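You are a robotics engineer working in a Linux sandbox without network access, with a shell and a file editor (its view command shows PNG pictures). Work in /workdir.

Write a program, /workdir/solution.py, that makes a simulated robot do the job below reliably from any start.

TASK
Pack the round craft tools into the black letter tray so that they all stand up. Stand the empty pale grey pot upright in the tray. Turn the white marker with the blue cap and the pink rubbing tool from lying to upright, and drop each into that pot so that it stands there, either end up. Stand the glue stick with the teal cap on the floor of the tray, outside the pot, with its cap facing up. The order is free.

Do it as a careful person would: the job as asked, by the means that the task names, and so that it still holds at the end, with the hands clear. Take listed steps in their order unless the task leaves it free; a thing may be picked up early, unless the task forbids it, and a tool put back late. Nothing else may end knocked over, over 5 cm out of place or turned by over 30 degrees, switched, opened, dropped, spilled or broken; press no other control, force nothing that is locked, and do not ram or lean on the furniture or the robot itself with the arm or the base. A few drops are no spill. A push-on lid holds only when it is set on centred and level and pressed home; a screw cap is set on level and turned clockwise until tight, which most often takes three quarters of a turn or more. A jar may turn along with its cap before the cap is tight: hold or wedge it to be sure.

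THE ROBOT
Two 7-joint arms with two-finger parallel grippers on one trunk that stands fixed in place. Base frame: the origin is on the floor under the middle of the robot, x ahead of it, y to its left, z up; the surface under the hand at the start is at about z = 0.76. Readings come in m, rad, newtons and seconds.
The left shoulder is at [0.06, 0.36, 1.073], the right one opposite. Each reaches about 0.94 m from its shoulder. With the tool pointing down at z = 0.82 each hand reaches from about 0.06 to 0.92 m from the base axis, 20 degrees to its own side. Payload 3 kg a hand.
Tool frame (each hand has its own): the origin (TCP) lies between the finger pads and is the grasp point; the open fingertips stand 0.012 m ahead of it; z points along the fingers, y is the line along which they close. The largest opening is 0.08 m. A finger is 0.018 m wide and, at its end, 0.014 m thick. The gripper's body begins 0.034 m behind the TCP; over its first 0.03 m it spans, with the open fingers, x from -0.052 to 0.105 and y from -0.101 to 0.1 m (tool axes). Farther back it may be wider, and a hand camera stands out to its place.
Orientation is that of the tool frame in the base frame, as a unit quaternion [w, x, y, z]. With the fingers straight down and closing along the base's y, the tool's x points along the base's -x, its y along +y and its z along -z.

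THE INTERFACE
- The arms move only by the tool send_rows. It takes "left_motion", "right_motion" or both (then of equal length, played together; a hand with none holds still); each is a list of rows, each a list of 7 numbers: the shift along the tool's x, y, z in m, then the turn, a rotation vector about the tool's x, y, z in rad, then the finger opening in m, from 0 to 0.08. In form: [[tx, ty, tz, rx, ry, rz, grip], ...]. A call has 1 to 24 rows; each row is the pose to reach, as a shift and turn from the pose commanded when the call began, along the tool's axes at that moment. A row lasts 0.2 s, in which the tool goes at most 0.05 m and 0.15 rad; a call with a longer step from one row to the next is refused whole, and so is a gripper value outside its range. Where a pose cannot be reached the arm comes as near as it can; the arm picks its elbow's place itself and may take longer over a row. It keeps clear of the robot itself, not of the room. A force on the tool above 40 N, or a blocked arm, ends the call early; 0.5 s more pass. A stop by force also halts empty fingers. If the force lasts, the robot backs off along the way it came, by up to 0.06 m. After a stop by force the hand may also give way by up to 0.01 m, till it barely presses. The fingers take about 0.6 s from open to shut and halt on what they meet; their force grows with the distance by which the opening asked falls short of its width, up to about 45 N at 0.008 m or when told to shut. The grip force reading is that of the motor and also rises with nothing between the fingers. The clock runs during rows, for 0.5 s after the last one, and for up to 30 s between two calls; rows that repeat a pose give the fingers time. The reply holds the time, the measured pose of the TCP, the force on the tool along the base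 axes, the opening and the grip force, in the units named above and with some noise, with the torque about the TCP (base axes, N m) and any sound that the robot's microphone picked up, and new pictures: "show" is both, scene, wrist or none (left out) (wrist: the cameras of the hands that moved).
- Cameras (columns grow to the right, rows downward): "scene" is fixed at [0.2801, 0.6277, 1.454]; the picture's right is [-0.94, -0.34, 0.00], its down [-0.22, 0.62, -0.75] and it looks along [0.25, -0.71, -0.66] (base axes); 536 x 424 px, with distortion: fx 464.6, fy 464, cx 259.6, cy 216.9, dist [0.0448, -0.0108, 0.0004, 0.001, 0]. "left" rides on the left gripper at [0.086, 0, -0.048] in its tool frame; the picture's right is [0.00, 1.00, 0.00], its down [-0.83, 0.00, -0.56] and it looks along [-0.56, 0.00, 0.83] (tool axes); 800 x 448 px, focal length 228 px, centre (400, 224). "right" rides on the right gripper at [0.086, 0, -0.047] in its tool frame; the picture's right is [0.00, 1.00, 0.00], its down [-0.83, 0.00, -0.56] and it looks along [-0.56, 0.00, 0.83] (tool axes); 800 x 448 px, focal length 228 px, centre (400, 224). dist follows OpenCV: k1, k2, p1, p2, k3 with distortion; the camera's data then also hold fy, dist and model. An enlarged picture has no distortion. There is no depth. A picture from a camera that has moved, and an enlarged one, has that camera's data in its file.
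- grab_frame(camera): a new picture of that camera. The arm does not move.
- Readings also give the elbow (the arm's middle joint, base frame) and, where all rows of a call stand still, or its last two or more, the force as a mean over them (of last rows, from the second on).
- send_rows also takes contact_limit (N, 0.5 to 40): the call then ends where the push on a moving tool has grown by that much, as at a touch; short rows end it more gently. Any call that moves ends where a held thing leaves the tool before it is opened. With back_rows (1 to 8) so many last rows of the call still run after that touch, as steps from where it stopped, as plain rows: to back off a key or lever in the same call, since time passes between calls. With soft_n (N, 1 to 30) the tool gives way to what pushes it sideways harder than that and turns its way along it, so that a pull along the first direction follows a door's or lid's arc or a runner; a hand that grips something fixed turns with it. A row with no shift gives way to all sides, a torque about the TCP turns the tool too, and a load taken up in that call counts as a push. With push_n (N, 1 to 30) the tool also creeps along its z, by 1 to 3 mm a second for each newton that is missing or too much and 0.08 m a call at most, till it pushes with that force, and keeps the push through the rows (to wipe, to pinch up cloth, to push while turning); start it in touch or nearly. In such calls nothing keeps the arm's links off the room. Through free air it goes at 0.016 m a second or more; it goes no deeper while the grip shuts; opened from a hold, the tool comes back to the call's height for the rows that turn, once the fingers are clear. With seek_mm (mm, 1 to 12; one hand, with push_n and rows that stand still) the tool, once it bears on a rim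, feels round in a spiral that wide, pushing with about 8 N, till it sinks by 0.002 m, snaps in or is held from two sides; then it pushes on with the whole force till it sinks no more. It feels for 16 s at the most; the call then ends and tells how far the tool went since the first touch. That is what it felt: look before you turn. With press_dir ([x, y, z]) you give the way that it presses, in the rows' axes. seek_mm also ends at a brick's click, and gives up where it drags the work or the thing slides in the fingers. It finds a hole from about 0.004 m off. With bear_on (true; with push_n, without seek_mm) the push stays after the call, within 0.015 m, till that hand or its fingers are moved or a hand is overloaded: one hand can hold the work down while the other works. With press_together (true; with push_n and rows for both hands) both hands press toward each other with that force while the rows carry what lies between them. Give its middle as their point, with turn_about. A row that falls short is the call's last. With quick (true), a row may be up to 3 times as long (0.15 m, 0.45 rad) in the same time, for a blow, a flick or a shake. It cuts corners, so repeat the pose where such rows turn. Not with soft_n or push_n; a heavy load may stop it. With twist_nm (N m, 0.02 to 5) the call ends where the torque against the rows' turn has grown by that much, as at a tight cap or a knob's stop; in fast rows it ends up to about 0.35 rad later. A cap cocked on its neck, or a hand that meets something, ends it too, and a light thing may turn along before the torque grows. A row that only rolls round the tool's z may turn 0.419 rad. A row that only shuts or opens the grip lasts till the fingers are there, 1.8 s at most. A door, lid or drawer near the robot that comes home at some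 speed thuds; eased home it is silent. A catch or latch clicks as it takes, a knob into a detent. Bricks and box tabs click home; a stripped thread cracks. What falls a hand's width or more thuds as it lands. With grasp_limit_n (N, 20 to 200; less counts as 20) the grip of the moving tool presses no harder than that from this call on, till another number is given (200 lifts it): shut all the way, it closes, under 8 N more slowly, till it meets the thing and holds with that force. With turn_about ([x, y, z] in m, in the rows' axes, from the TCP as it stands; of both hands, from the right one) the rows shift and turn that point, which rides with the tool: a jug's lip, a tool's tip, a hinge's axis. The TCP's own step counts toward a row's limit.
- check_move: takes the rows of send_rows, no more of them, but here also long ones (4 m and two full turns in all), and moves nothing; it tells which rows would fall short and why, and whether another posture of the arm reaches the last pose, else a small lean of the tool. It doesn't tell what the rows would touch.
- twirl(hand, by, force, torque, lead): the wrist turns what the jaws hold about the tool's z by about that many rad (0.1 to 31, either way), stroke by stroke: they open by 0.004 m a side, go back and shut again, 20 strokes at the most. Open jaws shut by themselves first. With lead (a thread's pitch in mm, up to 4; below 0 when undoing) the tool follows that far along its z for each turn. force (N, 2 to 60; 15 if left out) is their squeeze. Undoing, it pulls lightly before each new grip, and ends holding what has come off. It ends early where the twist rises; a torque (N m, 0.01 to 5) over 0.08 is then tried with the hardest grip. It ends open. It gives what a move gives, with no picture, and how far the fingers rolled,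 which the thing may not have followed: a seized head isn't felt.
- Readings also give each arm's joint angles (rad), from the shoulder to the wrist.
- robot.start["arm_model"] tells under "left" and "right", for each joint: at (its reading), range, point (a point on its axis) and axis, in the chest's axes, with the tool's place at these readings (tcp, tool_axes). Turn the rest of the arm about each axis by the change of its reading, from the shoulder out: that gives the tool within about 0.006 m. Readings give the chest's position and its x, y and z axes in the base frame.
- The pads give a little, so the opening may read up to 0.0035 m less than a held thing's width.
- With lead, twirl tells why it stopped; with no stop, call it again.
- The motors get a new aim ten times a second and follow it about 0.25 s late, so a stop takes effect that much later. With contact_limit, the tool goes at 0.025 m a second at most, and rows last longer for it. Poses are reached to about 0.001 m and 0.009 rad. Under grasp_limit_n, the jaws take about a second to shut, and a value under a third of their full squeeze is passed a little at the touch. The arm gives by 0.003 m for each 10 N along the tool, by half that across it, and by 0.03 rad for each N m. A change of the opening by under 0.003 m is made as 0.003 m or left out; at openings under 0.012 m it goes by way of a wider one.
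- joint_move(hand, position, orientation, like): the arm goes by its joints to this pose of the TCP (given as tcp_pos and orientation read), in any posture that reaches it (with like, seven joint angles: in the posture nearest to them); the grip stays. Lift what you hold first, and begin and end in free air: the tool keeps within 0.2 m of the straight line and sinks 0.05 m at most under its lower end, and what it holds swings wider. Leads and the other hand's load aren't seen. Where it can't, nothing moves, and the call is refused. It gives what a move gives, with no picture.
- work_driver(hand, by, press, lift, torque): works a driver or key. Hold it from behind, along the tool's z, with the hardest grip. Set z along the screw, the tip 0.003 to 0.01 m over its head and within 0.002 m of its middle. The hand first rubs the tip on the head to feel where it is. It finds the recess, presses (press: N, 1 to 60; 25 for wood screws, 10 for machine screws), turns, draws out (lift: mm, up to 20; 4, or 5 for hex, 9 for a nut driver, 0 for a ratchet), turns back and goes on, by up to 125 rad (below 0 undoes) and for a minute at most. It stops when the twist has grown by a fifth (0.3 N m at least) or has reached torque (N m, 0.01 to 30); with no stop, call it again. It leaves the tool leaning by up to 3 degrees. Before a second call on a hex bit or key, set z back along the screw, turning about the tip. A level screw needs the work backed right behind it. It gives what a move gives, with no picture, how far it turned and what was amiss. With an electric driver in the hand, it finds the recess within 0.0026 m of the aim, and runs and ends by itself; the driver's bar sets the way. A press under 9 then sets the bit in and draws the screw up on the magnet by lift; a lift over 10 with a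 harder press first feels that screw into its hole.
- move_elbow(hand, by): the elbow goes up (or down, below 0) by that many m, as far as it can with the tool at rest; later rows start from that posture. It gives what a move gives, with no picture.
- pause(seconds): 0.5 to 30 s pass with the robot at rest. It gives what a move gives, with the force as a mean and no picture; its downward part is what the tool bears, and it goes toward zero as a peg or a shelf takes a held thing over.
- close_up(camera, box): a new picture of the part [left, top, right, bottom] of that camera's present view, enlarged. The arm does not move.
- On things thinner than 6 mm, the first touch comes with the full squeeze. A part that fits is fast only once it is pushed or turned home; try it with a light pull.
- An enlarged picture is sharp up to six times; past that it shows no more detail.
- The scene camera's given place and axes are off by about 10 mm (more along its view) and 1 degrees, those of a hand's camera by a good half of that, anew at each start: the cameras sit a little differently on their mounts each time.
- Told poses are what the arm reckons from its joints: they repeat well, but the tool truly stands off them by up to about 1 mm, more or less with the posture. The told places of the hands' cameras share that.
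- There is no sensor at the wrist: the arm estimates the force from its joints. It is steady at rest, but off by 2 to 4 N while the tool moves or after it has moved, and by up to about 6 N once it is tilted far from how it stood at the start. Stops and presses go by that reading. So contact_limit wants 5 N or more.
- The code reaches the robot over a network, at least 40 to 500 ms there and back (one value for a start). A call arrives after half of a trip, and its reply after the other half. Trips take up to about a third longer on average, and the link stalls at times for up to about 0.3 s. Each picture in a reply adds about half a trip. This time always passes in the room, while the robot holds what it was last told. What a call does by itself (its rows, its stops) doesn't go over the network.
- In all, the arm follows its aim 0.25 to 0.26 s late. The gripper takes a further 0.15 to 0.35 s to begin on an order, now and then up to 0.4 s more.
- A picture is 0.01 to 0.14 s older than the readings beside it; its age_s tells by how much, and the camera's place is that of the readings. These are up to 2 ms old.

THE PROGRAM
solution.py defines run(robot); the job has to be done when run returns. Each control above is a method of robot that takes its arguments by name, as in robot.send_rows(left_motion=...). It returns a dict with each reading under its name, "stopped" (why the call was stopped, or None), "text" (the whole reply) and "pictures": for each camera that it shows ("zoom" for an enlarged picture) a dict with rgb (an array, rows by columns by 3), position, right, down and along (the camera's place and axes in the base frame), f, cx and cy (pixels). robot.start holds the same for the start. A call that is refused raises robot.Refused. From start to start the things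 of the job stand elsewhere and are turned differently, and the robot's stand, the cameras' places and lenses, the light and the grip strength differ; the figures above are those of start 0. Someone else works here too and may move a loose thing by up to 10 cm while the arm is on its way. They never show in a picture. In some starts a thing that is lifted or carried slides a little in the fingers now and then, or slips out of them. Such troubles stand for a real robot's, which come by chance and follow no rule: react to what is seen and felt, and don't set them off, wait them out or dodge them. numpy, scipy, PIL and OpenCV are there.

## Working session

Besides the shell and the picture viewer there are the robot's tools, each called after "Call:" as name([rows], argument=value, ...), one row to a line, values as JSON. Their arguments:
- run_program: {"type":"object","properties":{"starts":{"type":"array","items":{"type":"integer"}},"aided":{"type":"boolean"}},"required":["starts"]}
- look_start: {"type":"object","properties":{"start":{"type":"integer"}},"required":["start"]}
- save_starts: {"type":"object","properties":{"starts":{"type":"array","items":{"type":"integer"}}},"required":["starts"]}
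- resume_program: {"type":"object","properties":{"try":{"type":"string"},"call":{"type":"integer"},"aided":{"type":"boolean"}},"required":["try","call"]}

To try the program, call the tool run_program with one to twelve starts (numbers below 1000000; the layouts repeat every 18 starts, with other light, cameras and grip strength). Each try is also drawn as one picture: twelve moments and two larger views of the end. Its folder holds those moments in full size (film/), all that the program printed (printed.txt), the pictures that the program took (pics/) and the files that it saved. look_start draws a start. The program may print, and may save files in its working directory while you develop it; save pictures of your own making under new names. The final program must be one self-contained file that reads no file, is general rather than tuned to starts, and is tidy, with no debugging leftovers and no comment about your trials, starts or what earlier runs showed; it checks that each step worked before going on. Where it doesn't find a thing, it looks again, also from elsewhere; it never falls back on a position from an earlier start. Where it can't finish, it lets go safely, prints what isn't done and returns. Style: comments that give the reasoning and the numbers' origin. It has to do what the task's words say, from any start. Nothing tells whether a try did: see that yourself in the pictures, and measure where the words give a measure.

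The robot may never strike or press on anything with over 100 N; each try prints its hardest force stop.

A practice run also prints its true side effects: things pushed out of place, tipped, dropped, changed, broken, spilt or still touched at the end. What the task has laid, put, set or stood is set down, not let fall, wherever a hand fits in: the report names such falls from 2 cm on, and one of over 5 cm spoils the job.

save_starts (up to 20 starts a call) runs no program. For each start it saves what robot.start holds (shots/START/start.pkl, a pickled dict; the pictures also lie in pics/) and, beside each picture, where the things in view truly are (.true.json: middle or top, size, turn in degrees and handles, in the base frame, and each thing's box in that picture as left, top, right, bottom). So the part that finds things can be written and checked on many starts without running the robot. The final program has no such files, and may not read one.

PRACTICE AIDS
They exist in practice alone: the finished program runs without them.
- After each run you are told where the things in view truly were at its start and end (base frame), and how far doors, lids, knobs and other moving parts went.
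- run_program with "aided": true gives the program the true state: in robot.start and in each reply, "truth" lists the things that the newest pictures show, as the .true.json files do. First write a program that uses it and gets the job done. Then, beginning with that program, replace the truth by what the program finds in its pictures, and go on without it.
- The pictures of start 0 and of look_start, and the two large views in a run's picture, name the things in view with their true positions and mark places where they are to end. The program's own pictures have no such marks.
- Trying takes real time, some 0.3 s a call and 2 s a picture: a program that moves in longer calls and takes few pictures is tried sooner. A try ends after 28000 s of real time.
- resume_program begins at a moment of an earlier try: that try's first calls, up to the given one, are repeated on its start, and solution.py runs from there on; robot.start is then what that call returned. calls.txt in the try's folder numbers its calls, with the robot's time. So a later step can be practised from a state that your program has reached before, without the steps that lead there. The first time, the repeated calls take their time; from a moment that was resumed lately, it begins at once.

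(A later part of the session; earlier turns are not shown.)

```bash
cd /workdir && ls && wc -l src/* && cat build.sh && cat src/10_head.py src/20_shapes.py src/30_view.py
```

```text
__pycache__
build.sh
dev
pics
runs
shots
solution.py
src
start0
summ.py
   93 src/10_head.py
  123 src/20_shapes.py
   85 src/30_view.py
  105 src/35_survey.py
  282 src/40_fit.py
  130 src/50_arm.py
  364 src/60_plan.py
  394 src/70_job.py
 1576 total
#!/bin/sh
# usage: ./build.sh [extra dev pieces]
cd /workdir && cat src/*.py "$@" > solution.py && python -m py_compile solution.py && wc -l solution.py
"""Pack the round craft tools into the letter tray so that they all stand up.

Each hand first looks at the table from five sides, which calibrates its camera and finds the
tray and the four things. Then one thing after the other is found afresh, gripped, carried low,
measured in the hand, set down and checked. Every step starts from what is seen at that moment,
so a thing that was moved, slid or fell is simply dealt with again where it now is.

Lengths are in metres and angles in radians. A tool pose is [x, y, z, yaw, pitch, roll]: with
all angles zero the fingers point down and the camera looks ahead; pitch lifts the camera's side.
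"""
from dataclasses import dataclass
from functools import cached_property
from itertools import combinations, product

import cv2
import numpy as np
from scipy.optimize import least_squares
from scipy.spatial import cKDTree
from scipy.spatial.transform import Rotation

TABLE = 0.76                       # height of the work surface, from the robot's description
UP = np.array([0.0, 0.0, 1.0])
LEVEL = np.array([1.0, 1.0, 0.0])  # multiplying by it drops a vector's height
FINGERS_DOWN = np.diag([-1.0, 1.0, -1.0])
CAMERA_ON_TOOL = np.array([0.086, 0.0, -0.048])
RANDOM = np.random.default_rng(0)


# ---------------------------------------------------------------------------------- geometry

def norm(v):
    return np.linalg.norm(v, axis=-1)


def unit(v):
    return v / (norm(v)[..., None] + 1e-12)


def dot(a, b):
    return (a * b).sum(-1)


def heading(angle):
    return np.stack([np.cos(angle), np.sin(angle), np.zeros_like(angle)], -1)


def bearing(v):
    return np.arctan2(v[..., 1], v[..., 0])


def wrap(angle):
    return (angle + np.pi) % (2 * np.pi) - np.pi


def full_turn(count):
    return np.arange(count) * 2 * np.pi / count


def interpolate(at, marks, rows):
    return np.column_stack([np.interp(at, marks, column) for column in rows.T])


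def across(axis):
    """Two unit vectors square to an axis and to each other; the first is level."""
    side = heading(bearing(axis) + np.pi / 2)
    return side, np.cross(axis, side)


def tool_axes(pose):
    return Rotation.from_euler('ZYX', pose[..., 3:]).as_matrix() @ FINGERS_DOWN


def tool_angles(axes):
    m = axes @ FINGERS_DOWN
    return np.stack([np.arctan2(m[..., 1, 0], m[..., 0, 0]), -np.arcsin(np.clip(m[..., 2, 0], -1, 1)),
                     np.arctan2(m[..., 2, 1], m[..., 2, 2])], -1)


def camera_pose(place, yaw, pitch):
    """The tool pose that brings the hand camera to a place."""
    pose = np.array([*place, yaw, pitch, 0.0])
    pose[:3] -= tool_axes(pose) @ CAMERA_ON_TOOL
    return pose


def shifted(pose, shift):
    return pose + np.concatenate([shift, np.zeros_like(shift)], -1)


def turn_between(one, other):
    """An upper bound on the angle between two poses."""
    change = other - one
    return norm(change[..., 3:5]) + np.abs(change[..., 5])


# ------------------------------------------------------------------------------------ shapes

def hand_boxes(opening):
    """The hand as boxes [low corner, high corner] in the tool frame: six for the fingers, then
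    the body, its wider back, the cable box, the camera and its bracket. The sizes are from the
    robot's description, with the details measured in pictures of the hand."""
    half = opening / 2
    finger = np.array([[(-0.009, half, -0.008), (0.009, half + 0.014, 0.012)],
                       [(-0.010, half + 0.007, -0.020), (0.010, half + 0.022, -0.008)],
                       [(-0.011, half + 0.011, -0.036), (0.011, half + 0.027, -0.020)]])
    rest = [[(-0.022, -0.104, -0.060), (0.022, 0.104, -0.034)],
            [(-0.031, -0.106, -0.110), (0.031, 0.106, -0.060)],
            [(-0.052, -0.022, -0.085), (-0.022, 0.022, -0.044)],
            [(0.075, -0.014, -0.085), (0.112, 0.014, -0.047)],
            [(0.022, -0.014, -0.110), (0.090, 0.014, -0.070)]]
    return np.sort(np.vstack([finger, finger * [1, -1, 1], rest]), axis=1)


def box_points(box, step):
    """A grid of points that fills a box; a step beyond its size gives just the corners."""
    lines = [np.linspace(a, b, int(np.ceil((b - a) / step)) + 1) for a, b in zip(*box)]
    return np.stack(np.meshgrid(*lines), -1).reshape(-1, 3)


@dataclass(frozen=True)
class Kind:
    """A thing's build. Bands are (colour, from, to), measured along its axis from the foot. Shares
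    tell how much each band, and then the test of a rim, paddle or wall, counts in finding it."""
    name: str
    length: float
    radius: float
    bands: tuple
    shares: tuple

    @property
    def vivid(self):
        return [band for band in self.bands if band[0] != 'white']

    @property
    def mark(self):
        """The middle of the main band: the place on a thing that pictures fix best."""
        return np.mean(self.bands[0][1:]) if self.bands else self.length / 2


# All sizes were measured in calibrated pictures and by the opening of the fingers.
POT = Kind('pot', 0.095, 0.040, (('grey', 0.0, 0.095),), (0.6, 0.4))
RUBBER = Kind('rubbing tool', 0.120, 0.005, (('pink', 0.042, 0.110),), (0.7, 0.3))
MARKER = Kind('marker', 0.135, 0.009, (('blue', 0.088, 0.135), ('blue', 0.0, 0.009), ('white', 0.009, 0.088)),
              (0.45, 0.25, 0.3))
GLUE = Kind('glue stick', 0.097, 0.012, (('teal', 0.060, 0.095), ('white', 0.0195, 0.060), ('white', 0.0, 0.016)),
            (0.6, 0.25, 0.15))
TRAY = Kind('tray', 0.300, 0.110, (), (1.0,))  # its radius is half its width; its axis points to the open end
RODS = (RUBBER, MARKER)
POT_WALL = 0.004
TRAY_HEIGHT, TRAY_FLOOR, TRAY_LIP, TRAY_GAP = 0.065, 0.004, 0.012, 0.078  # gap: half the opening
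TRAY_FLARE = 0.08  # the walls lean out by this much for each metre of height


@dataclass(eq=False)
class Thing:
    """Where a thing is: its middle, and its axis from the foot to the cap, tip or mouth."""
    kind: Kind
    middle: np.ndarray
    axis: np.ndarray
    score: float = 0.0

    def at(self, along):
        return self.middle + np.multiply.outer(along - self.kind.length / 2, self.axis)

    @property
    def tilt(self):
        return np.arccos(np.clip(self.axis[2], -1, 1))

    @property
    def mark(self):
        return self.at(self.kind.mark)

    @property
    def ends(self):
        return self.at(np.array([0.0, self.kind.length]))

    def into(self, pose):
        """The same thing, told in the frame of a tool at that pose."""
        axes = tool_axes(pose)
        return Thing(self.kind, (self.middle - pose[:3]) @ axes, self.axis @ axes, self.score)

    def out_of(self, pose):
        axes = tool_axes(pose)
        return Thing(self.kind, pose[:3] + axes @ self.middle, axes @ self.axis, self.score)

    def distance_to(self, other):
        return norm(self.ends - other.ends).max()

    def surface(self, step=0.007):
        """Points on its surface, closer together than a finger is thick."""
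        side, up = across(self.axis)
        length, radius = self.kind.length, self.kind.radius
        if self.kind is TRAY:
            x, y, z = length / 2, radius, TRAY_HEIGHT
            plates = [[(-x, y, 0), (x, y, z)], [(-x, -y, 0), (x, -y, z)], [(-x, -y, 0), (-x, y, z)],
                      [(x, TRAY_GAP, 0), (x, y, z)], [(x, -y, 0), (x, -TRAY_GAP, z)],
                      [(x, -y, 0), (x, y, TRAY_LIP)]]
            points = np.vstack([box_points(plate, step) for plate in plates])
            points[:, :2] *= 1 - (0.0015 + TRAY_FLARE * (z - points[:, 2:])) / [x, y]  # mid-wall
            return self.middle + points @ [self.axis, side, up]
        ring = heading(full_turn(int(2 * np.pi * radius / step) + 4))[:, :2] @ [side, up] * radius
        return (self.at(np.linspace(0, length, int(length / step) + 2))[:, None] + ring).reshape(-1, 3)


def pierces(rod, pot):
    """Whether a rod would overlap the pot's wall, or stand within it."""
    spine = rod.at(np.linspace(0, rod.kind.length, 15)) - pot.middle
    along = spine @ pot.axis
    return bool(((np.abs(along) < POT.length / 2) & (norm(spine - np.outer(along, pot.axis)) < POT.radius + 0.003)).any())


def depth_in_tray(tray, points):
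    """How far points are inside the tray's walls, seen from above; below zero is outside."""
    offset = points - tray.middle
    return np.minimum(TRAY.length / 2 - np.abs(offset @ tray.axis),
                      TRAY.radius - np.abs(offset @ across(tray.axis)[0]))


# ---------------------------------------------------------------------------------- pictures

def ramp(value, zero, one):
    return np.clip((value - zero) / (one - zero), 0, 1)


def sample(image, pixels):
    """An image's values at pixels (rows, columns, 2); zero outside it."""
    return cv2.remap(image, pixels.astype(np.float32), None, cv2.INTER_LINEAR)


def table_grid(xs, ys, step, height=TABLE):
    x, y = np.meshgrid(np.arange(*xs, step), np.arange(*ys, step), indexing='ij')
    return np.stack([x, y, np.full_like(x, height)], -1)


class Camera:
    """What is learnt about a hand camera: how it sits on its mount, and the table's colour in it."""

    def __init__(self):
        self.mount = np.zeros(6)  # shift and turn, in the camera's own axes
        self.table_colour = np.full(3, 128.0)


class View:
    """One picture of a hand camera, with its geometry and its colour classes."""

    def __init__(self, picture, camera, pose, width):
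        self.rgb, self.camera, self.pose, self.width = picture['rgb'], camera, pose, width
        self.told_place = np.array(picture['position'])
        self.told_axes = np.column_stack([picture['right'], picture['down'], picture['along']])
        self.focal = picture['f']
        self.centre = np.array([picture['cx'], picture['cy']]) - 0.5  # as an index of the array

    @property
    def place(self):
        return self.told_place + self.told_axes @ self.camera.mount[:3]

    @property
    def axes(self):
        return self.told_axes @ cv2.Rodrigues(self.camera.mount[3:])[0]

    def project(self, points):
        local = (points - self.place) @ self.axes
        return self.centre + self.focal * local[..., :2] / np.maximum(local[..., 2:], 1e-3)

    def ground(self, pixels, height):
        """Where the rays through pixels reach a height."""
        slopes = (pixels - self.centre) / self.focal
        rays = np.concatenate([slopes, np.ones_like(slopes[..., :1])], -1) @ self.axes.T
        return self.place + rays * ((height - self.place[2]) / np.minimum(rays[..., 2], -1e-3))[..., None]

    @cached_property
    def free(self):
        """One where the hand itself is not in the way. The margin of 3 mm covers the few
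        millimetres by which the fingers differ from their boxes."""
        mask = np.ones(self.rgb.shape[:2], np.float32)
        for box in hand_boxes(self.width)[:7] + np.array([[-0.003], [0.003]]):
            corners = self.pose[:3] + box_points(box, 1.0) @ tool_axes(self.pose).T
            cv2.fillConvexPoly(mask, cv2.convexHull(self.project(corners).astype(np.int32)), 0)
        return mask

    @cached_property
    def tones(self):
        """Lightness, greenness and blueness as logarithms of the ratio to the table's colour, in
        which a camera's gain and colour cast cancel. The 0.12 quiets the grain in dark parts."""
        smooth = cv2.GaussianBlur(self.rgb.astype(np.float32), (0, 0), 0.7)
        red, green, blue = np.log(smooth / self.camera.table_colour + 0.12).transpose(2, 0, 1) - np.log(1.12)
        return np.dstack([(red + green + blue) / 3, green - (red + blue) / 2, blue - red]).astype(np.float32)

    @cached_property
    def colours(self):
        """How surely each pixel has each colour. The ramps lie about halfway between the table's
        tones (zero) and those measured on the things, as (greenness, blueness): pot (0.04, -0.07),
        marker cap (-0.08, 0.65), glue cap (0.3, 0.55), rubbing tool (-0.8, -0.33)."""
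        light, green, blue = self.tones.transpose(2, 0, 1)
        return {
            'grey': (ramp(green, 0.012, 0.026) * ramp(green, 0.11, 0.08) * ramp(blue, 0.01, -0.02)
                     * ramp(blue, -0.18, -0.13) * ramp(light, -1.3, -1.0)),
            'white': ramp(light, -0.3, 0.1) * ramp(blue, -0.01, -0.04) * ramp(np.hypot(green, blue), 0.2, 0.14),
            'blue': ramp(blue, 0.2, 0.4) * ramp(green, 0.1, 0.03) * ramp(green, -0.3, -0.2),
            'teal': ramp(green, 0.08, 0.18) * ramp(blue, 0.12, 0.3),
            'pink': ramp(green, -0.2, -0.5) * ramp(blue, -0.7, -0.55) * ramp(blue, 0.1, 0.0)}
```

```bash
cd /workdir && cat src/35_survey.py src/40_fit.py
```

```text
# ------------------------------------------------------------------ calibration and the table

FLAT_THINGS = TABLE + 0.005  # the usual height of the papers, ruler and sign that give landmarks


def landmarks(views, slack):
    """Pixel pairs that show the same spot in two views. Each picture is first drawn as if seen
    from straight above, so that patches can be matched by a shift of `slack` cells at most."""
    cell, half = 0.0012, 10  # about one pixel on the table, and half a patch in cells
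    grid = table_grid((0.5, 1.15), (-0.6, 0.6), cell, FLAT_THINGS)
    details, usable = [], []
    for view in views:
        pixels = view.project(grid)
        grey = np.log(sample(view.rgb.mean(2, dtype=np.float32), pixels) + 20)
        details.append(cv2.GaussianBlur(grey, (0, 0), 1.2) - cv2.GaussianBlur(grey, (0, 0), 5))
        good = (sample(cv2.erode(view.free, np.ones((9, 9))), pixels) > 0.99) & (norm(grid - view.place) < 0.55)
        good, rim = cv2.erode(good.astype(np.uint8), np.ones((2 * half + 1,) * 2)), half + slack
        usable.append(np.pad(good[rim:-rim, rim:-rim], rim))
    pairs = []
    for i, j in combinations(range(len(views)), 2):
        corners = cv2.goodFeaturesToTrack(details[i], 200, 0.006, 8, mask=usable[i] & usable[j], blockSize=9)
        found = []
        for col, row in [] if corners is None else corners.reshape(-1, 2).astype(int):
            patch, window = (details[k][row - r:row + r + 1, col - r:col + r + 1] for k, r in ((i, half), (j, rim)))
            match = cv2.matchTemplate(window, patch, cv2.TM_CCOEFF_NORMED)
            peak = np.array(np.unravel_index(match.argmax(), match.shape))
            if match.max() < 0.9 or np.abs(peak - slack).max() == slack:
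                continue
            top = match[peak[0] - 1:peak[0] + 2, peak[1] - 1:peak[1] + 2]
            twist = (top[0, 0] + top[2, 2] - top[0, 2] - top[2, 0]) / 4
            bend = np.array([[np.diff(top[:, 1], 2)[0], twist], [twist, np.diff(top[1], 2)[0]]])
            if np.linalg.eigvalsh(bend)[1] < -0.02:  # a sharp peak, not a ridge along some edge
                shift = peak - slack - np.linalg.solve(bend, np.array(np.gradient(top))[:, 1, 1])
                found.append([grid[row, col], grid[row, col] + cell * np.r_[shift, 0]])
        if found:
            pairs.append([(views[k], views[k].project(np.array(found)[:, n])) for n, k in enumerate((i, j))])
    return pairs


def calibrate(camera, views):
    """Learn a camera's table colour and mount; tells whether there were landmarks enough. With the
    right mount, the two rays to a landmark meet (to 0.5 mm) near the table (to 0.03 m)."""
    middle = table_grid((0.42, 0.66), (-0.1, 0.5), 0.01)  # mostly bare, so the median is the table
    camera.table_colour = np.median(np.vstack([
        sample(view.rgb.astype(np.float32), view.project(middle))[sample(view.free, view.project(middle)) > 0.99]
        for view in views]), axis=0)

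    def misfit(mount, pairs, tolerance):
        camera.mount = mount
        errors = []
        for (one, at_one), (other, at_other) in pairs:
            gap, above = (one.ground(at_one, z) - other.ground(at_other, z) for z in (FLAT_THINGS, FLAT_THINGS + 0.03))
            parallax = above - gap
            errors += [np.cross(unit(parallax), gap)[:, 2] / 0.0005,
                       dot(unit(parallax), gap) / np.hypot(0.0005, norm(parallax))]
        errors = np.concatenate(errors) / tolerance
        # False matches count only by their logarithm; the mount is told to about 6 mm and 0.7 degrees.
        return np.r_[np.sign(errors) * np.sqrt(np.log1p(errors ** 2)), mount[:3] / 0.006, mount[3:] / 0.012]

    for slack, tolerances in [(20, (8, 2)), (5, (1,))]:
        pairs = landmarks(views, slack)
        if sum(len(pair[0][1]) for pair in pairs) < 50:
            return False
        for tolerance in tolerances:
            camera.mount = least_squares(misfit, camera.mount, args=(pairs, tolerance), x_scale=0.005).x
    return True


class TableMap:
    """The table from above: how far each cell is from its edge, and from anything that lies on it."""
    CELL = 0.005
    GRID = table_grid((0.1, 1.1), (-0.9, 0.9), CELL)

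    def __init__(self, views, things):
        seen, plain = 0, 0
        for view in views:
            pixels = view.project(self.GRID)
            light, green, blue = sample(cv2.blur(view.tones, (3, 3)), pixels).transpose(2, 0, 1)
            sees = (sample(view.free, pixels) > 0.99) & (norm(self.GRID - view.place) < 0.7)
            sees &= self.distance_to(~in_sight(view, self.GRID, things)) > 0.01
            seen = seen + sees
            plain = plain + (sees & (np.abs(light) < 0.5) & (np.abs(green) < 0.02) & (np.abs(blue) < 0.035))
        # The opening drops specks under 0.035 m; the rest spans the table.
        bare = cv2.morphologyEx((plain > 0.5 * seen).astype(np.uint8), cv2.MORPH_OPEN, np.ones((7, 7)))
        top = cv2.fillConvexPoly(np.zeros_like(bare), cv2.convexHull(cv2.findNonZero(bare)), 1)
        self.to_edge = self.distance_to(top == 0)
        # The job's own things, with their shadows, are kept track of one by one and are no clutter.
        own = self.distance_to(self.heights(np.vstack([thing.surface() for thing in things])) > TABLE) < 0.04
        for thing in things:
            own |= thing.kind is TRAY and depth_in_tray(thing, self.GRID) > 0
        self.to_clutter = self.distance_to((self.to_edge > 0.025) & (bare == 0) & ~own)

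    def distance_to(self, cells):
        return np.minimum(cv2.distanceTransform((~cells).astype(np.uint8), cv2.DIST_L2, 5) * self.CELL, 1.0)

    def cells(self, points):
        index = np.round((points[..., :2] - self.GRID[0, 0, :2]) / self.CELL).astype(int)
        return tuple(np.moveaxis(np.clip(index, 0, np.array(self.GRID.shape[:2]) - 1), -1, 0))

    def heights(self, points):
        heights = np.full(self.GRID.shape[:2], TABLE)
        np.maximum.at(heights, self.cells(points), points[:, 2])
        return heights


# ---------------------------------------------------------------------------- finding things
# A guess at a thing's pose is scored by probes on both sides of the outline that it would have
# in each picture. Every test gives (agreement, weight) for each probe, and works on many guesses
# at once. A probe that is hidden or outside the picture has no weight.

def in_sight(view, points, blockers):
    """Whether points can be seen past the walls of other things."""
    seen = np.ones(points.shape[:-1], bool)
    ray = view.place - points
    for thing in blockers:
        if thing.kind is TRAY:
            share = np.clip((TABLE + TRAY_HEIGHT - points[..., 2]) / np.maximum(ray[..., 2], 1e-3), 0, 1)
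            at_top = points + share[..., None] * ray
            seen &= (depth_in_tray(thing, points) > 0) == (depth_in_tray(thing, at_top) > 0)
        else:
            frame = np.column_stack([*across(thing.axis), thing.axis])
            start, way = (points - thing.middle) @ frame, ray @ frame
            a, b = dot(way * LEVEL, way) + 1e-9, dot(way * LEVEL, start)
            square = b * b - a * (dot(start * LEVEL, start) - thing.kind.radius ** 2)
            for sign in (-1, 1):
                share = (sign * np.sqrt(np.abs(square)) - b) / a
                beyond = np.abs(start[..., 2] + share * way[..., 2]) > thing.kind.length / 2
                seen &= (square < 0) | (share < 0) | beyond
    return seen


def silhouette(view, foot, axis, start, end, radius):
    """Points round the outline that a piece of a cylinder shows to the camera."""
    level = dot(view.place - foot, axis)[:, None]
    radial = view.place - foot - level * axis
    graze = np.arccos(np.minimum(1, radius / norm(radial)))[:, None]
    # An end whose face is seen shows its far arc in the outline, any other its near arc.
    arcs = [graze + np.linspace(0, 2, 9) * (np.pi * face - graze) for face in (level > end, level < start)]
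    flank = np.linspace(start, end, 7)[1:-1]
    angle = np.hstack([arcs[0], -graze + 0 * flank, arcs[1][:, ::-1], graze + 0 * flank])[..., None]
    along = np.where(graze > 0, np.r_[[end] * 9, flank[::-1], [start] * 9, flank], np.clip(level, start, end))
    toward, axis = unit(radial)[:, None], axis[:, None]
    return foot[:, None] + along[..., None] * axis + radius * (
        np.cos(angle) * toward + np.sin(angle) * np.cross(axis, toward))


def band_test(view, foot, axis, radius, band, blockers):
    """A band's outline is an edge, with its colour inside and not outside. Near probes make the
    fit sharp, far ones lead a poor guess to it. Pale colours fade where they mirror the table,
    so for them the bare edge counts more."""
    colour, start, end = band
    line = silhouette(view, foot, axis, start, end, radius)
    pixels = view.project(line)
    middles, steps = (pixels[:, 1:] + pixels[:, :-1]) / 2, np.diff(pixels, axis=1)
    outward = unit(steps)[..., ::-1] * [-1, 1]
    thick = (view.focal * min(radius, 0.015) / norm(line.mean(1) - view.place))[:, None, None]

    def drop(image, reach):
        return sample(image, middles - reach * outward) - sample(image, middles + reach * outward)

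    coloured = np.mean([drop(view.colours[colour], 1.2 + share * thick) for share in (0, 0.25, 0.7)], 0)
    edge = np.tanh(np.abs(drop(view.tones, 1.2 + 0.03 * thick)).sum(-1) / 0.2)
    share = 0.5 if colour in ('grey', 'white') else 0.2
    weight = norm(steps) / (norm(steps).sum(1, keepdims=True) + 1e-9) * sample(view.free, middles)
    return share * edge + (1 - share) * coloured, weight * in_sight(view, (line[:, 1:] + line[:, :-1]) / 2, blockers)


def paddle_test(view, foot, axis, blockers):
    """Below the rubbing tool's round handle the pink goes on in a flat paddle. Pairs of probes along
    the axis fix where it ends, there and at the top. They are 4 mm wide, as it may be seen edge on."""
    breadth = 0.002 * unit(np.cross(axis, view.place - foot))[:, None]
    pink, weight = [], 1 / 4
    for along in [(0.0035, 0.009, 0.025, 0.1075), (-0.0005, -0.004, -0.008, 0.1125)]:
        probes = foot[:, None] + np.array(along)[:, None] * axis[:, None]
        pink.append(np.max([sample(view.colours['pink'], view.project(probes + k * breadth)) for k in (-1, 0, 1)], 0))
        weight = weight * sample(view.free, view.project(probes)) * in_sight(view, probes, blockers)
    return pink[0] - pink[1], weight


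def rim_test(view, foot, axis, blockers):
    """The pot's rim is lighter than the inside next to it, and has an outer edge. Seen from
    behind, the closed end has no such ring."""
    ring = np.einsum('pk,knd->npd', heading(np.linspace(0, 2 * np.pi, 37))[:, :2], np.array(across(axis)))
    level = dot(view.place - foot, axis)[:, None]
    face = (foot + (level > 0) * POT.length * axis)[:, None]
    inner, rim, outer = (view.project(face + ring * (POT.radius - share * POT_WALL)) for share in (1, 0.5, 0))
    outward = unit(outer - inner)
    within, on, beyond = (sample(view.tones, p)[..., 0] for p in (inner - 1.5 * outward, rim, outer + 1.5 * outward))
    ridge = np.tanh((on - within) / 0.3)
    agreement = 0.65 * np.where(level > 0, ridge, 0.6 - np.abs(ridge)) + 0.35 * np.tanh(np.abs(on - beyond) / 0.3)
    weight = sample(view.free, rim) * in_sight(view, face + ring * POT.radius, blockers) / ring.shape[1]
    return agreement, weight * ramp(np.abs(dot(unit(view.place - face), axis[:, None])), 0.1, 0.3)


def wall_test(view, middle, axis):
    """The tray's walls are black, and darker than what shows above and below them; its floor is
    too glossy to have a colour. Where a wall is the outline, the outer probes go straight out,
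    which also works for a wall that is seen edge on."""
    side = across(axis)[0]
    tests = []
    for out, along, reach, span, height in [(side, axis, TRAY.radius, 0.135, TRAY_HEIGHT),
                                            (-side, axis, TRAY.radius, 0.135, TRAY_HEIGHT),
                                            (-axis, side, TRAY.length / 2, 0.095, TRAY_HEIGHT),
                                            (axis, side, TRAY.length / 2, 0.06, TRAY_LIP)]:
        base = middle + (reach - TRAY_FLARE * TRAY_HEIGHT) * out
        base, out = base[:, None] + np.linspace(-span, span, 10)[:, None] * along[:, None], out[:, None]
        slant = UP + TRAY_FLARE * out
        edge = height * (dot(view.place - base, out) < 0)[..., None]
        inward = slant * np.sign(height / 2 - edge)
        outline, other = base + slant * edge, base + slant * (height - edge)
        pairs = [(outline + inward * min(step, height / 2) - 0.001 * out, outline + step * out)
                 for step in (0.002, 0.007, 0.03)] + [(other - 0.006 * inward, other + 0.004 * inward - 0.004 * out)]
        for pair in pairs:
            on, off = (view.project(points) for points in pair)
            light_on, light_off = (sample(view.tones, pixels)[..., 0] for pixels in (on, off))
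            tests.append((0.7 * np.tanh((light_off - light_on) / 0.5) + 0.6 * ramp(light_on, -0.3, -0.8) - 0.3,
                          sample(view.free, on) * sample(view.free, off) / 160))
    return [np.hstack(part) for part in zip(*tests)]


def evidence(kind, middle, axis, views, blockers):
    """The summed agreement and weight of all probes; one full sight of a thing weighs one."""
    middle, axis = np.atleast_2d(middle, axis)
    foot = middle - axis * kind.length / 2
    total, weights = 0.0, 0.0
    for view in views:
        tests = [band_test(view, foot, axis, kind.radius, band, blockers) for band in kind.bands]
        if kind is TRAY:
            tests.append(wall_test(view, middle, axis))
        elif kind in (POT, RUBBER):
            tests.append((rim_test if kind is POT else paddle_test)(view, foot, axis, blockers))
        # Beyond 0.5 m a rod is but a few pixels thick, and the picture counts for less.
        near = ramp(norm(middle - view.place), 0.75, 0.45)
        for (agreement, weight), share in zip(tests, kind.shares):
            total = total + share * near * (agreement * weight).sum(1)
            weights = weights + share * near * weight.sum(1)
    return total, weights


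def score(kind, middle, axis, views, blockers):
    """The mean agreement, with half a picture of none added, so that hiding gains a guess nothing."""
    total, weight = evidence(kind, middle, axis, views, blockers)
    return total / (weight + 0.5)


ANY_WAY = np.eye(3), np.eye(3)  # the directions to shift along, and those to turn about
ON_A_LEVEL = np.eye(3)[:2], UP[None]


def refine(kind, middle, axis, rate, freedom, spread=0.005, rounds=8):
    """Improve guesses by random steps of shrinking size; `rate` scores them. Each guess climbs by
    itself and the worse ones drop out by and by, so an early favourite can't smother the right one."""
    middle, axis = np.atleast_2d(middle, axis)
    shifts, turns = freedom
    lever = kind.mark - kind.length / 2
    value = rate(middle, axis)
    for count, size in zip(np.geomspace(40, 1, rounds).round().astype(int), np.geomspace(spread, 0.0007, rounds)):
        best = np.argsort(-value)[:count]
        middle, axis, value = middle[best], axis[best], value[best]
        parent = np.repeat(np.arange(len(best)), max(10, 160 // len(best)))
        step = size * RANDOM.uniform(0.1, 1, (2, len(parent), 1))
        shift = step[0] * RANDOM.normal(size=(len(parent), len(shifts))) @ shifts
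        turn = step[1] * RANDOM.normal(size=(len(parent), len(turns))) @ turns * 3 / kind.length
        new_axis = unit(axis[parent] + np.cross(turn, axis[parent]))
        new_middle = middle[parent] + shift + lever * (axis[parent] - new_axis)
        new_value = rate(new_middle, new_axis).reshape(len(best), -1)
        child = new_value.argmax(1) + np.arange(len(best)) * new_value.shape[1]
        better = new_value.max(1) > value
        middle[better], axis[better] = new_middle[child[better]], new_axis[child[better]]
        value = np.maximum(value, new_value.max(1))
    return Thing(kind, middle[0], axis[0], value[0])


def underside(kind, middle, axis):
    """The height of a thing's lowest point over the table."""
    return (middle[..., 2] - TABLE - np.abs(axis[..., 2]) * kind.length / 2 - norm(axis * LEVEL) * kind.radius)


def in_work_area(points):
    """The part of the table that the arms reach, short of the bottles along the wall."""
    return (points[..., 0] > 0.2) & (points[..., 0] < 0.98) & (np.abs(points[..., 1]) < 0.8)


def colour_spots(kind, view, height):
    """Points at a height behind the patches of a thing's main colour that are of a likely size."""
    colour, start, end = kind.bands[0]
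    mask = cv2.morphologyEx((view.colours[colour] > 0.5).astype(np.uint8), cv2.MORPH_OPEN, np.ones((3, 3)))
    _, _, stats, centres = cv2.connectedComponentsWithStats(mask)
    points = view.ground(centres[1:], height)
    pixel = (points - view.place) @ view.axes[:, 2] / view.focal
    size = stats[1:, cv2.CC_STAT_AREA] * pixel ** 2 / (2 * kind.radius * (end - start))
    return points[(size > 0.08) & (size < 3.0) & in_work_area(points)]


def first_guesses(kind, views, blockers):
    """Poses to start from: the tray anywhere, another thing in any direction about its colour."""
    if kind is TRAY:
        return RANDOM.uniform([0.25, -0.7, TABLE], [0.75, 0.7, TABLE], (4000, 3)), heading(full_turn(4000))
    spots = np.vstack([colour_spots(kind, view, TABLE + height) for view in views
                       for height in np.arange(0.01, 0.14, 0.012)])
    if not len(spots):
        return spots, spots
    # A spot at the right height has the colour in the other pictures too.
    pixels = [view.project(spots[None]) for view in views]
    seen = np.array([sample(v.free, p)[0] * in_sight(v, spots, blockers) for v, p in zip(views, pixels)])
    votes = np.array([sample(v.colours[kind.bands[0][0]], p)[0] for v, p in zip(views, pixels)])
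    chance = ((seen * votes).sum(0) / (seen.sum(0) + 0.5)) ** 3 + 1e-3
    spots = spots[RANDOM.choice(len(spots), 1800, p=chance / chance.sum())]
    attitude = RANDOM.choice([LEVEL, LEVEL, UP, UP + 0.2, UP + LEVEL], len(spots))  # mostly lying or standing
    axis = unit(RANDOM.normal(size=spots.shape) * attitude)
    lever = RANDOM.choice([np.mean(band[1:]) for band in kind.vivid], (len(spots), 1)) - kind.length / 2
    return spots - lever * axis, axis


def search(kind, views, blockers=(), expected=None):
    """Find a thing, standing, lying or leaning, in pictures from several sides."""
    def rate(middle, axis):
        # Nothing sinks into the table, little lies higher than the sign's frame, and in the tray,
        # where a pale thing looks larger and so nearer, it is likely to rest on the floor.
        low = 0.0 if kind is TRAY else underside(kind, middle, axis)
        in_tray = sum(depth_in_tray(thing, middle) > 0 for thing in blockers if thing.kind is TRAY)
        doubt = ramp(low, -0.001, -0.04) + 0.2 * ramp(low, 0.015, 0.06) + 0.08 * in_tray * ramp(low, TRAY_FLOOR, 0.01)
        return score(kind, middle, axis, views, blockers) - doubt

    guesses = first_guesses(kind, views, blockers)
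    if not len(guesses[0]):
        return None
    freedom = ON_A_LEVEL if kind is TRAY else ANY_WAY
    found = refine(kind, *guesses, rate, freedom, spread=0.04 if kind is TRAY else 0.012, rounds=16)
    # End for end a thing fits almost as well, so each way round gets a second climb.
    ways = [(found.middle, found.axis), (found.middle, -found.axis), (2 * found.mark - found.middle, -found.axis)]
    ways += [(expected.middle, expected.axis)] if expected else []
    found = max((refine(kind, *way, rate, freedom, spread=kind.length / 20) for way in ways), key=lambda t: t.score)
    if kind in (POT, GLUE) and found.tilt < 0.4:  # if it fits nearly as well standing straight, it does
        middle = found.mark - UP * (kind.mark - kind.length / 2)
        straight = refine(kind, middle, UP, rate, (np.eye(3), UP[None]))
        return straight if straight.score > found.score - 0.04 else found
    return found


def search_pot(kind, views, pot):
    """The best fit of a rod that stands in the pot, where the other rod may hide most of it."""
    def rate(middle, axis):
        slant = axis / np.where(np.abs(axis[:, 2:]) > 0.1, axis[:, 2:], 0.1)
        out = np.max([norm(middle + slant * (level - middle)[:, 2:] - level) for level in pot.ends], axis=0)
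        misplaced = (ramp(out + kind.radius, POT.radius - POT_WALL, POT.radius + 0.04)
                     + ramp(np.abs(underside(kind, middle, axis) - 0.006), 0.005, 0.05))
        return score(kind, middle, axis, views, [pot]) - misplaced

    foot, rim = (pot.at(along) + RANDOM.uniform(-0.03, 0.03, (600, 3)) * LEVEL for along in (POT_WALL, POT.length))
    upward = unit(rim - foot)
    return refine(kind, foot + upward * kind.length / 2, upward * RANDOM.choice([-1, 1], (600, 1)), rate, ANY_WAY)


def sightings(thing, views):
    """In how many pictures some band of a thing shows its colour."""
    return sum(any(sample(view.colours[colour] * view.free, view.project(thing.at(np.linspace(a, b, 7))[None])).sum() > 1
                   for colour, a, b in thing.kind.vivid) for view in views)


def track(thing, views, blockers=(), spread=0.006):
    """A known thing's place in new pictures. Its height is kept, so one picture is enough."""
    return refine(thing.kind, thing.middle, thing.axis, lambda m, a: score(thing.kind, m, a, views, blockers),
                  ON_A_LEVEL, spread, rounds=12)


def measure_in_hand(held, view, blockers=()):
    """How a held thing, given in the tool frame, sits now. Between flat pads it can only turn about
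    the closing line and slide along itself, so all of that is tried, coarsely and then finely. It may
    also sit a trifle aside or askew, which matters to nothing but the fit. The camera sees the turn
    edge on and can be some 4 degrees out, so a change has to earn its place by a better fit, and a
    turn of under 5 degrees, which topples nothing, is taken for none."""
    axes, best = tool_axes(view.pose), np.zeros(4)
    for spans, counts in [((0.8, 0.024, 0.0, 0.03), (12, 12, 0, 2)), ((0.12, 0.005, 0.0015, 0.015), (4, 4, 1, 1)),
                          ((0.03, 0.001, 0.0007, 0.007), (3, 2, 1, 1))]:
        grid = np.array(list(product(*(np.linspace(-span, span, 2 * n + 1) for span, n in zip(spans, counts)))))
        turn, slide, aside, askew = (best + grid).T[..., None]
        turn *= np.abs(turn) > 0.09
        rotation = Rotation.from_rotvec(turn * [0, 1, 0]) * Rotation.from_rotvec(askew * np.cross(held.axis, [0, 1, 0]))
        axis, middle = rotation.apply(held.axis), rotation.apply(held.middle + slide * held.axis)
        value = score(held.kind, view.pose[:3] + (middle + aside * [0, 1, 0]) @ axes.T, axis @ axes.T, [view], blockers)
        i = (value - (0.015 * (turn != 0) + 0.05 * np.abs(turn) + 2 * np.abs(slide) + 0.2 * np.abs(askew))[:, 0]).argmax()
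        best = np.r_[turn[i], slide[i], aside[i], askew[i]]
    rotation = Rotation.from_rotvec([0, best[0], 0])
    return Thing(held.kind, rotation.apply(held.middle + best[1] * held.axis), rotation.apply(held.axis), value[i])
```

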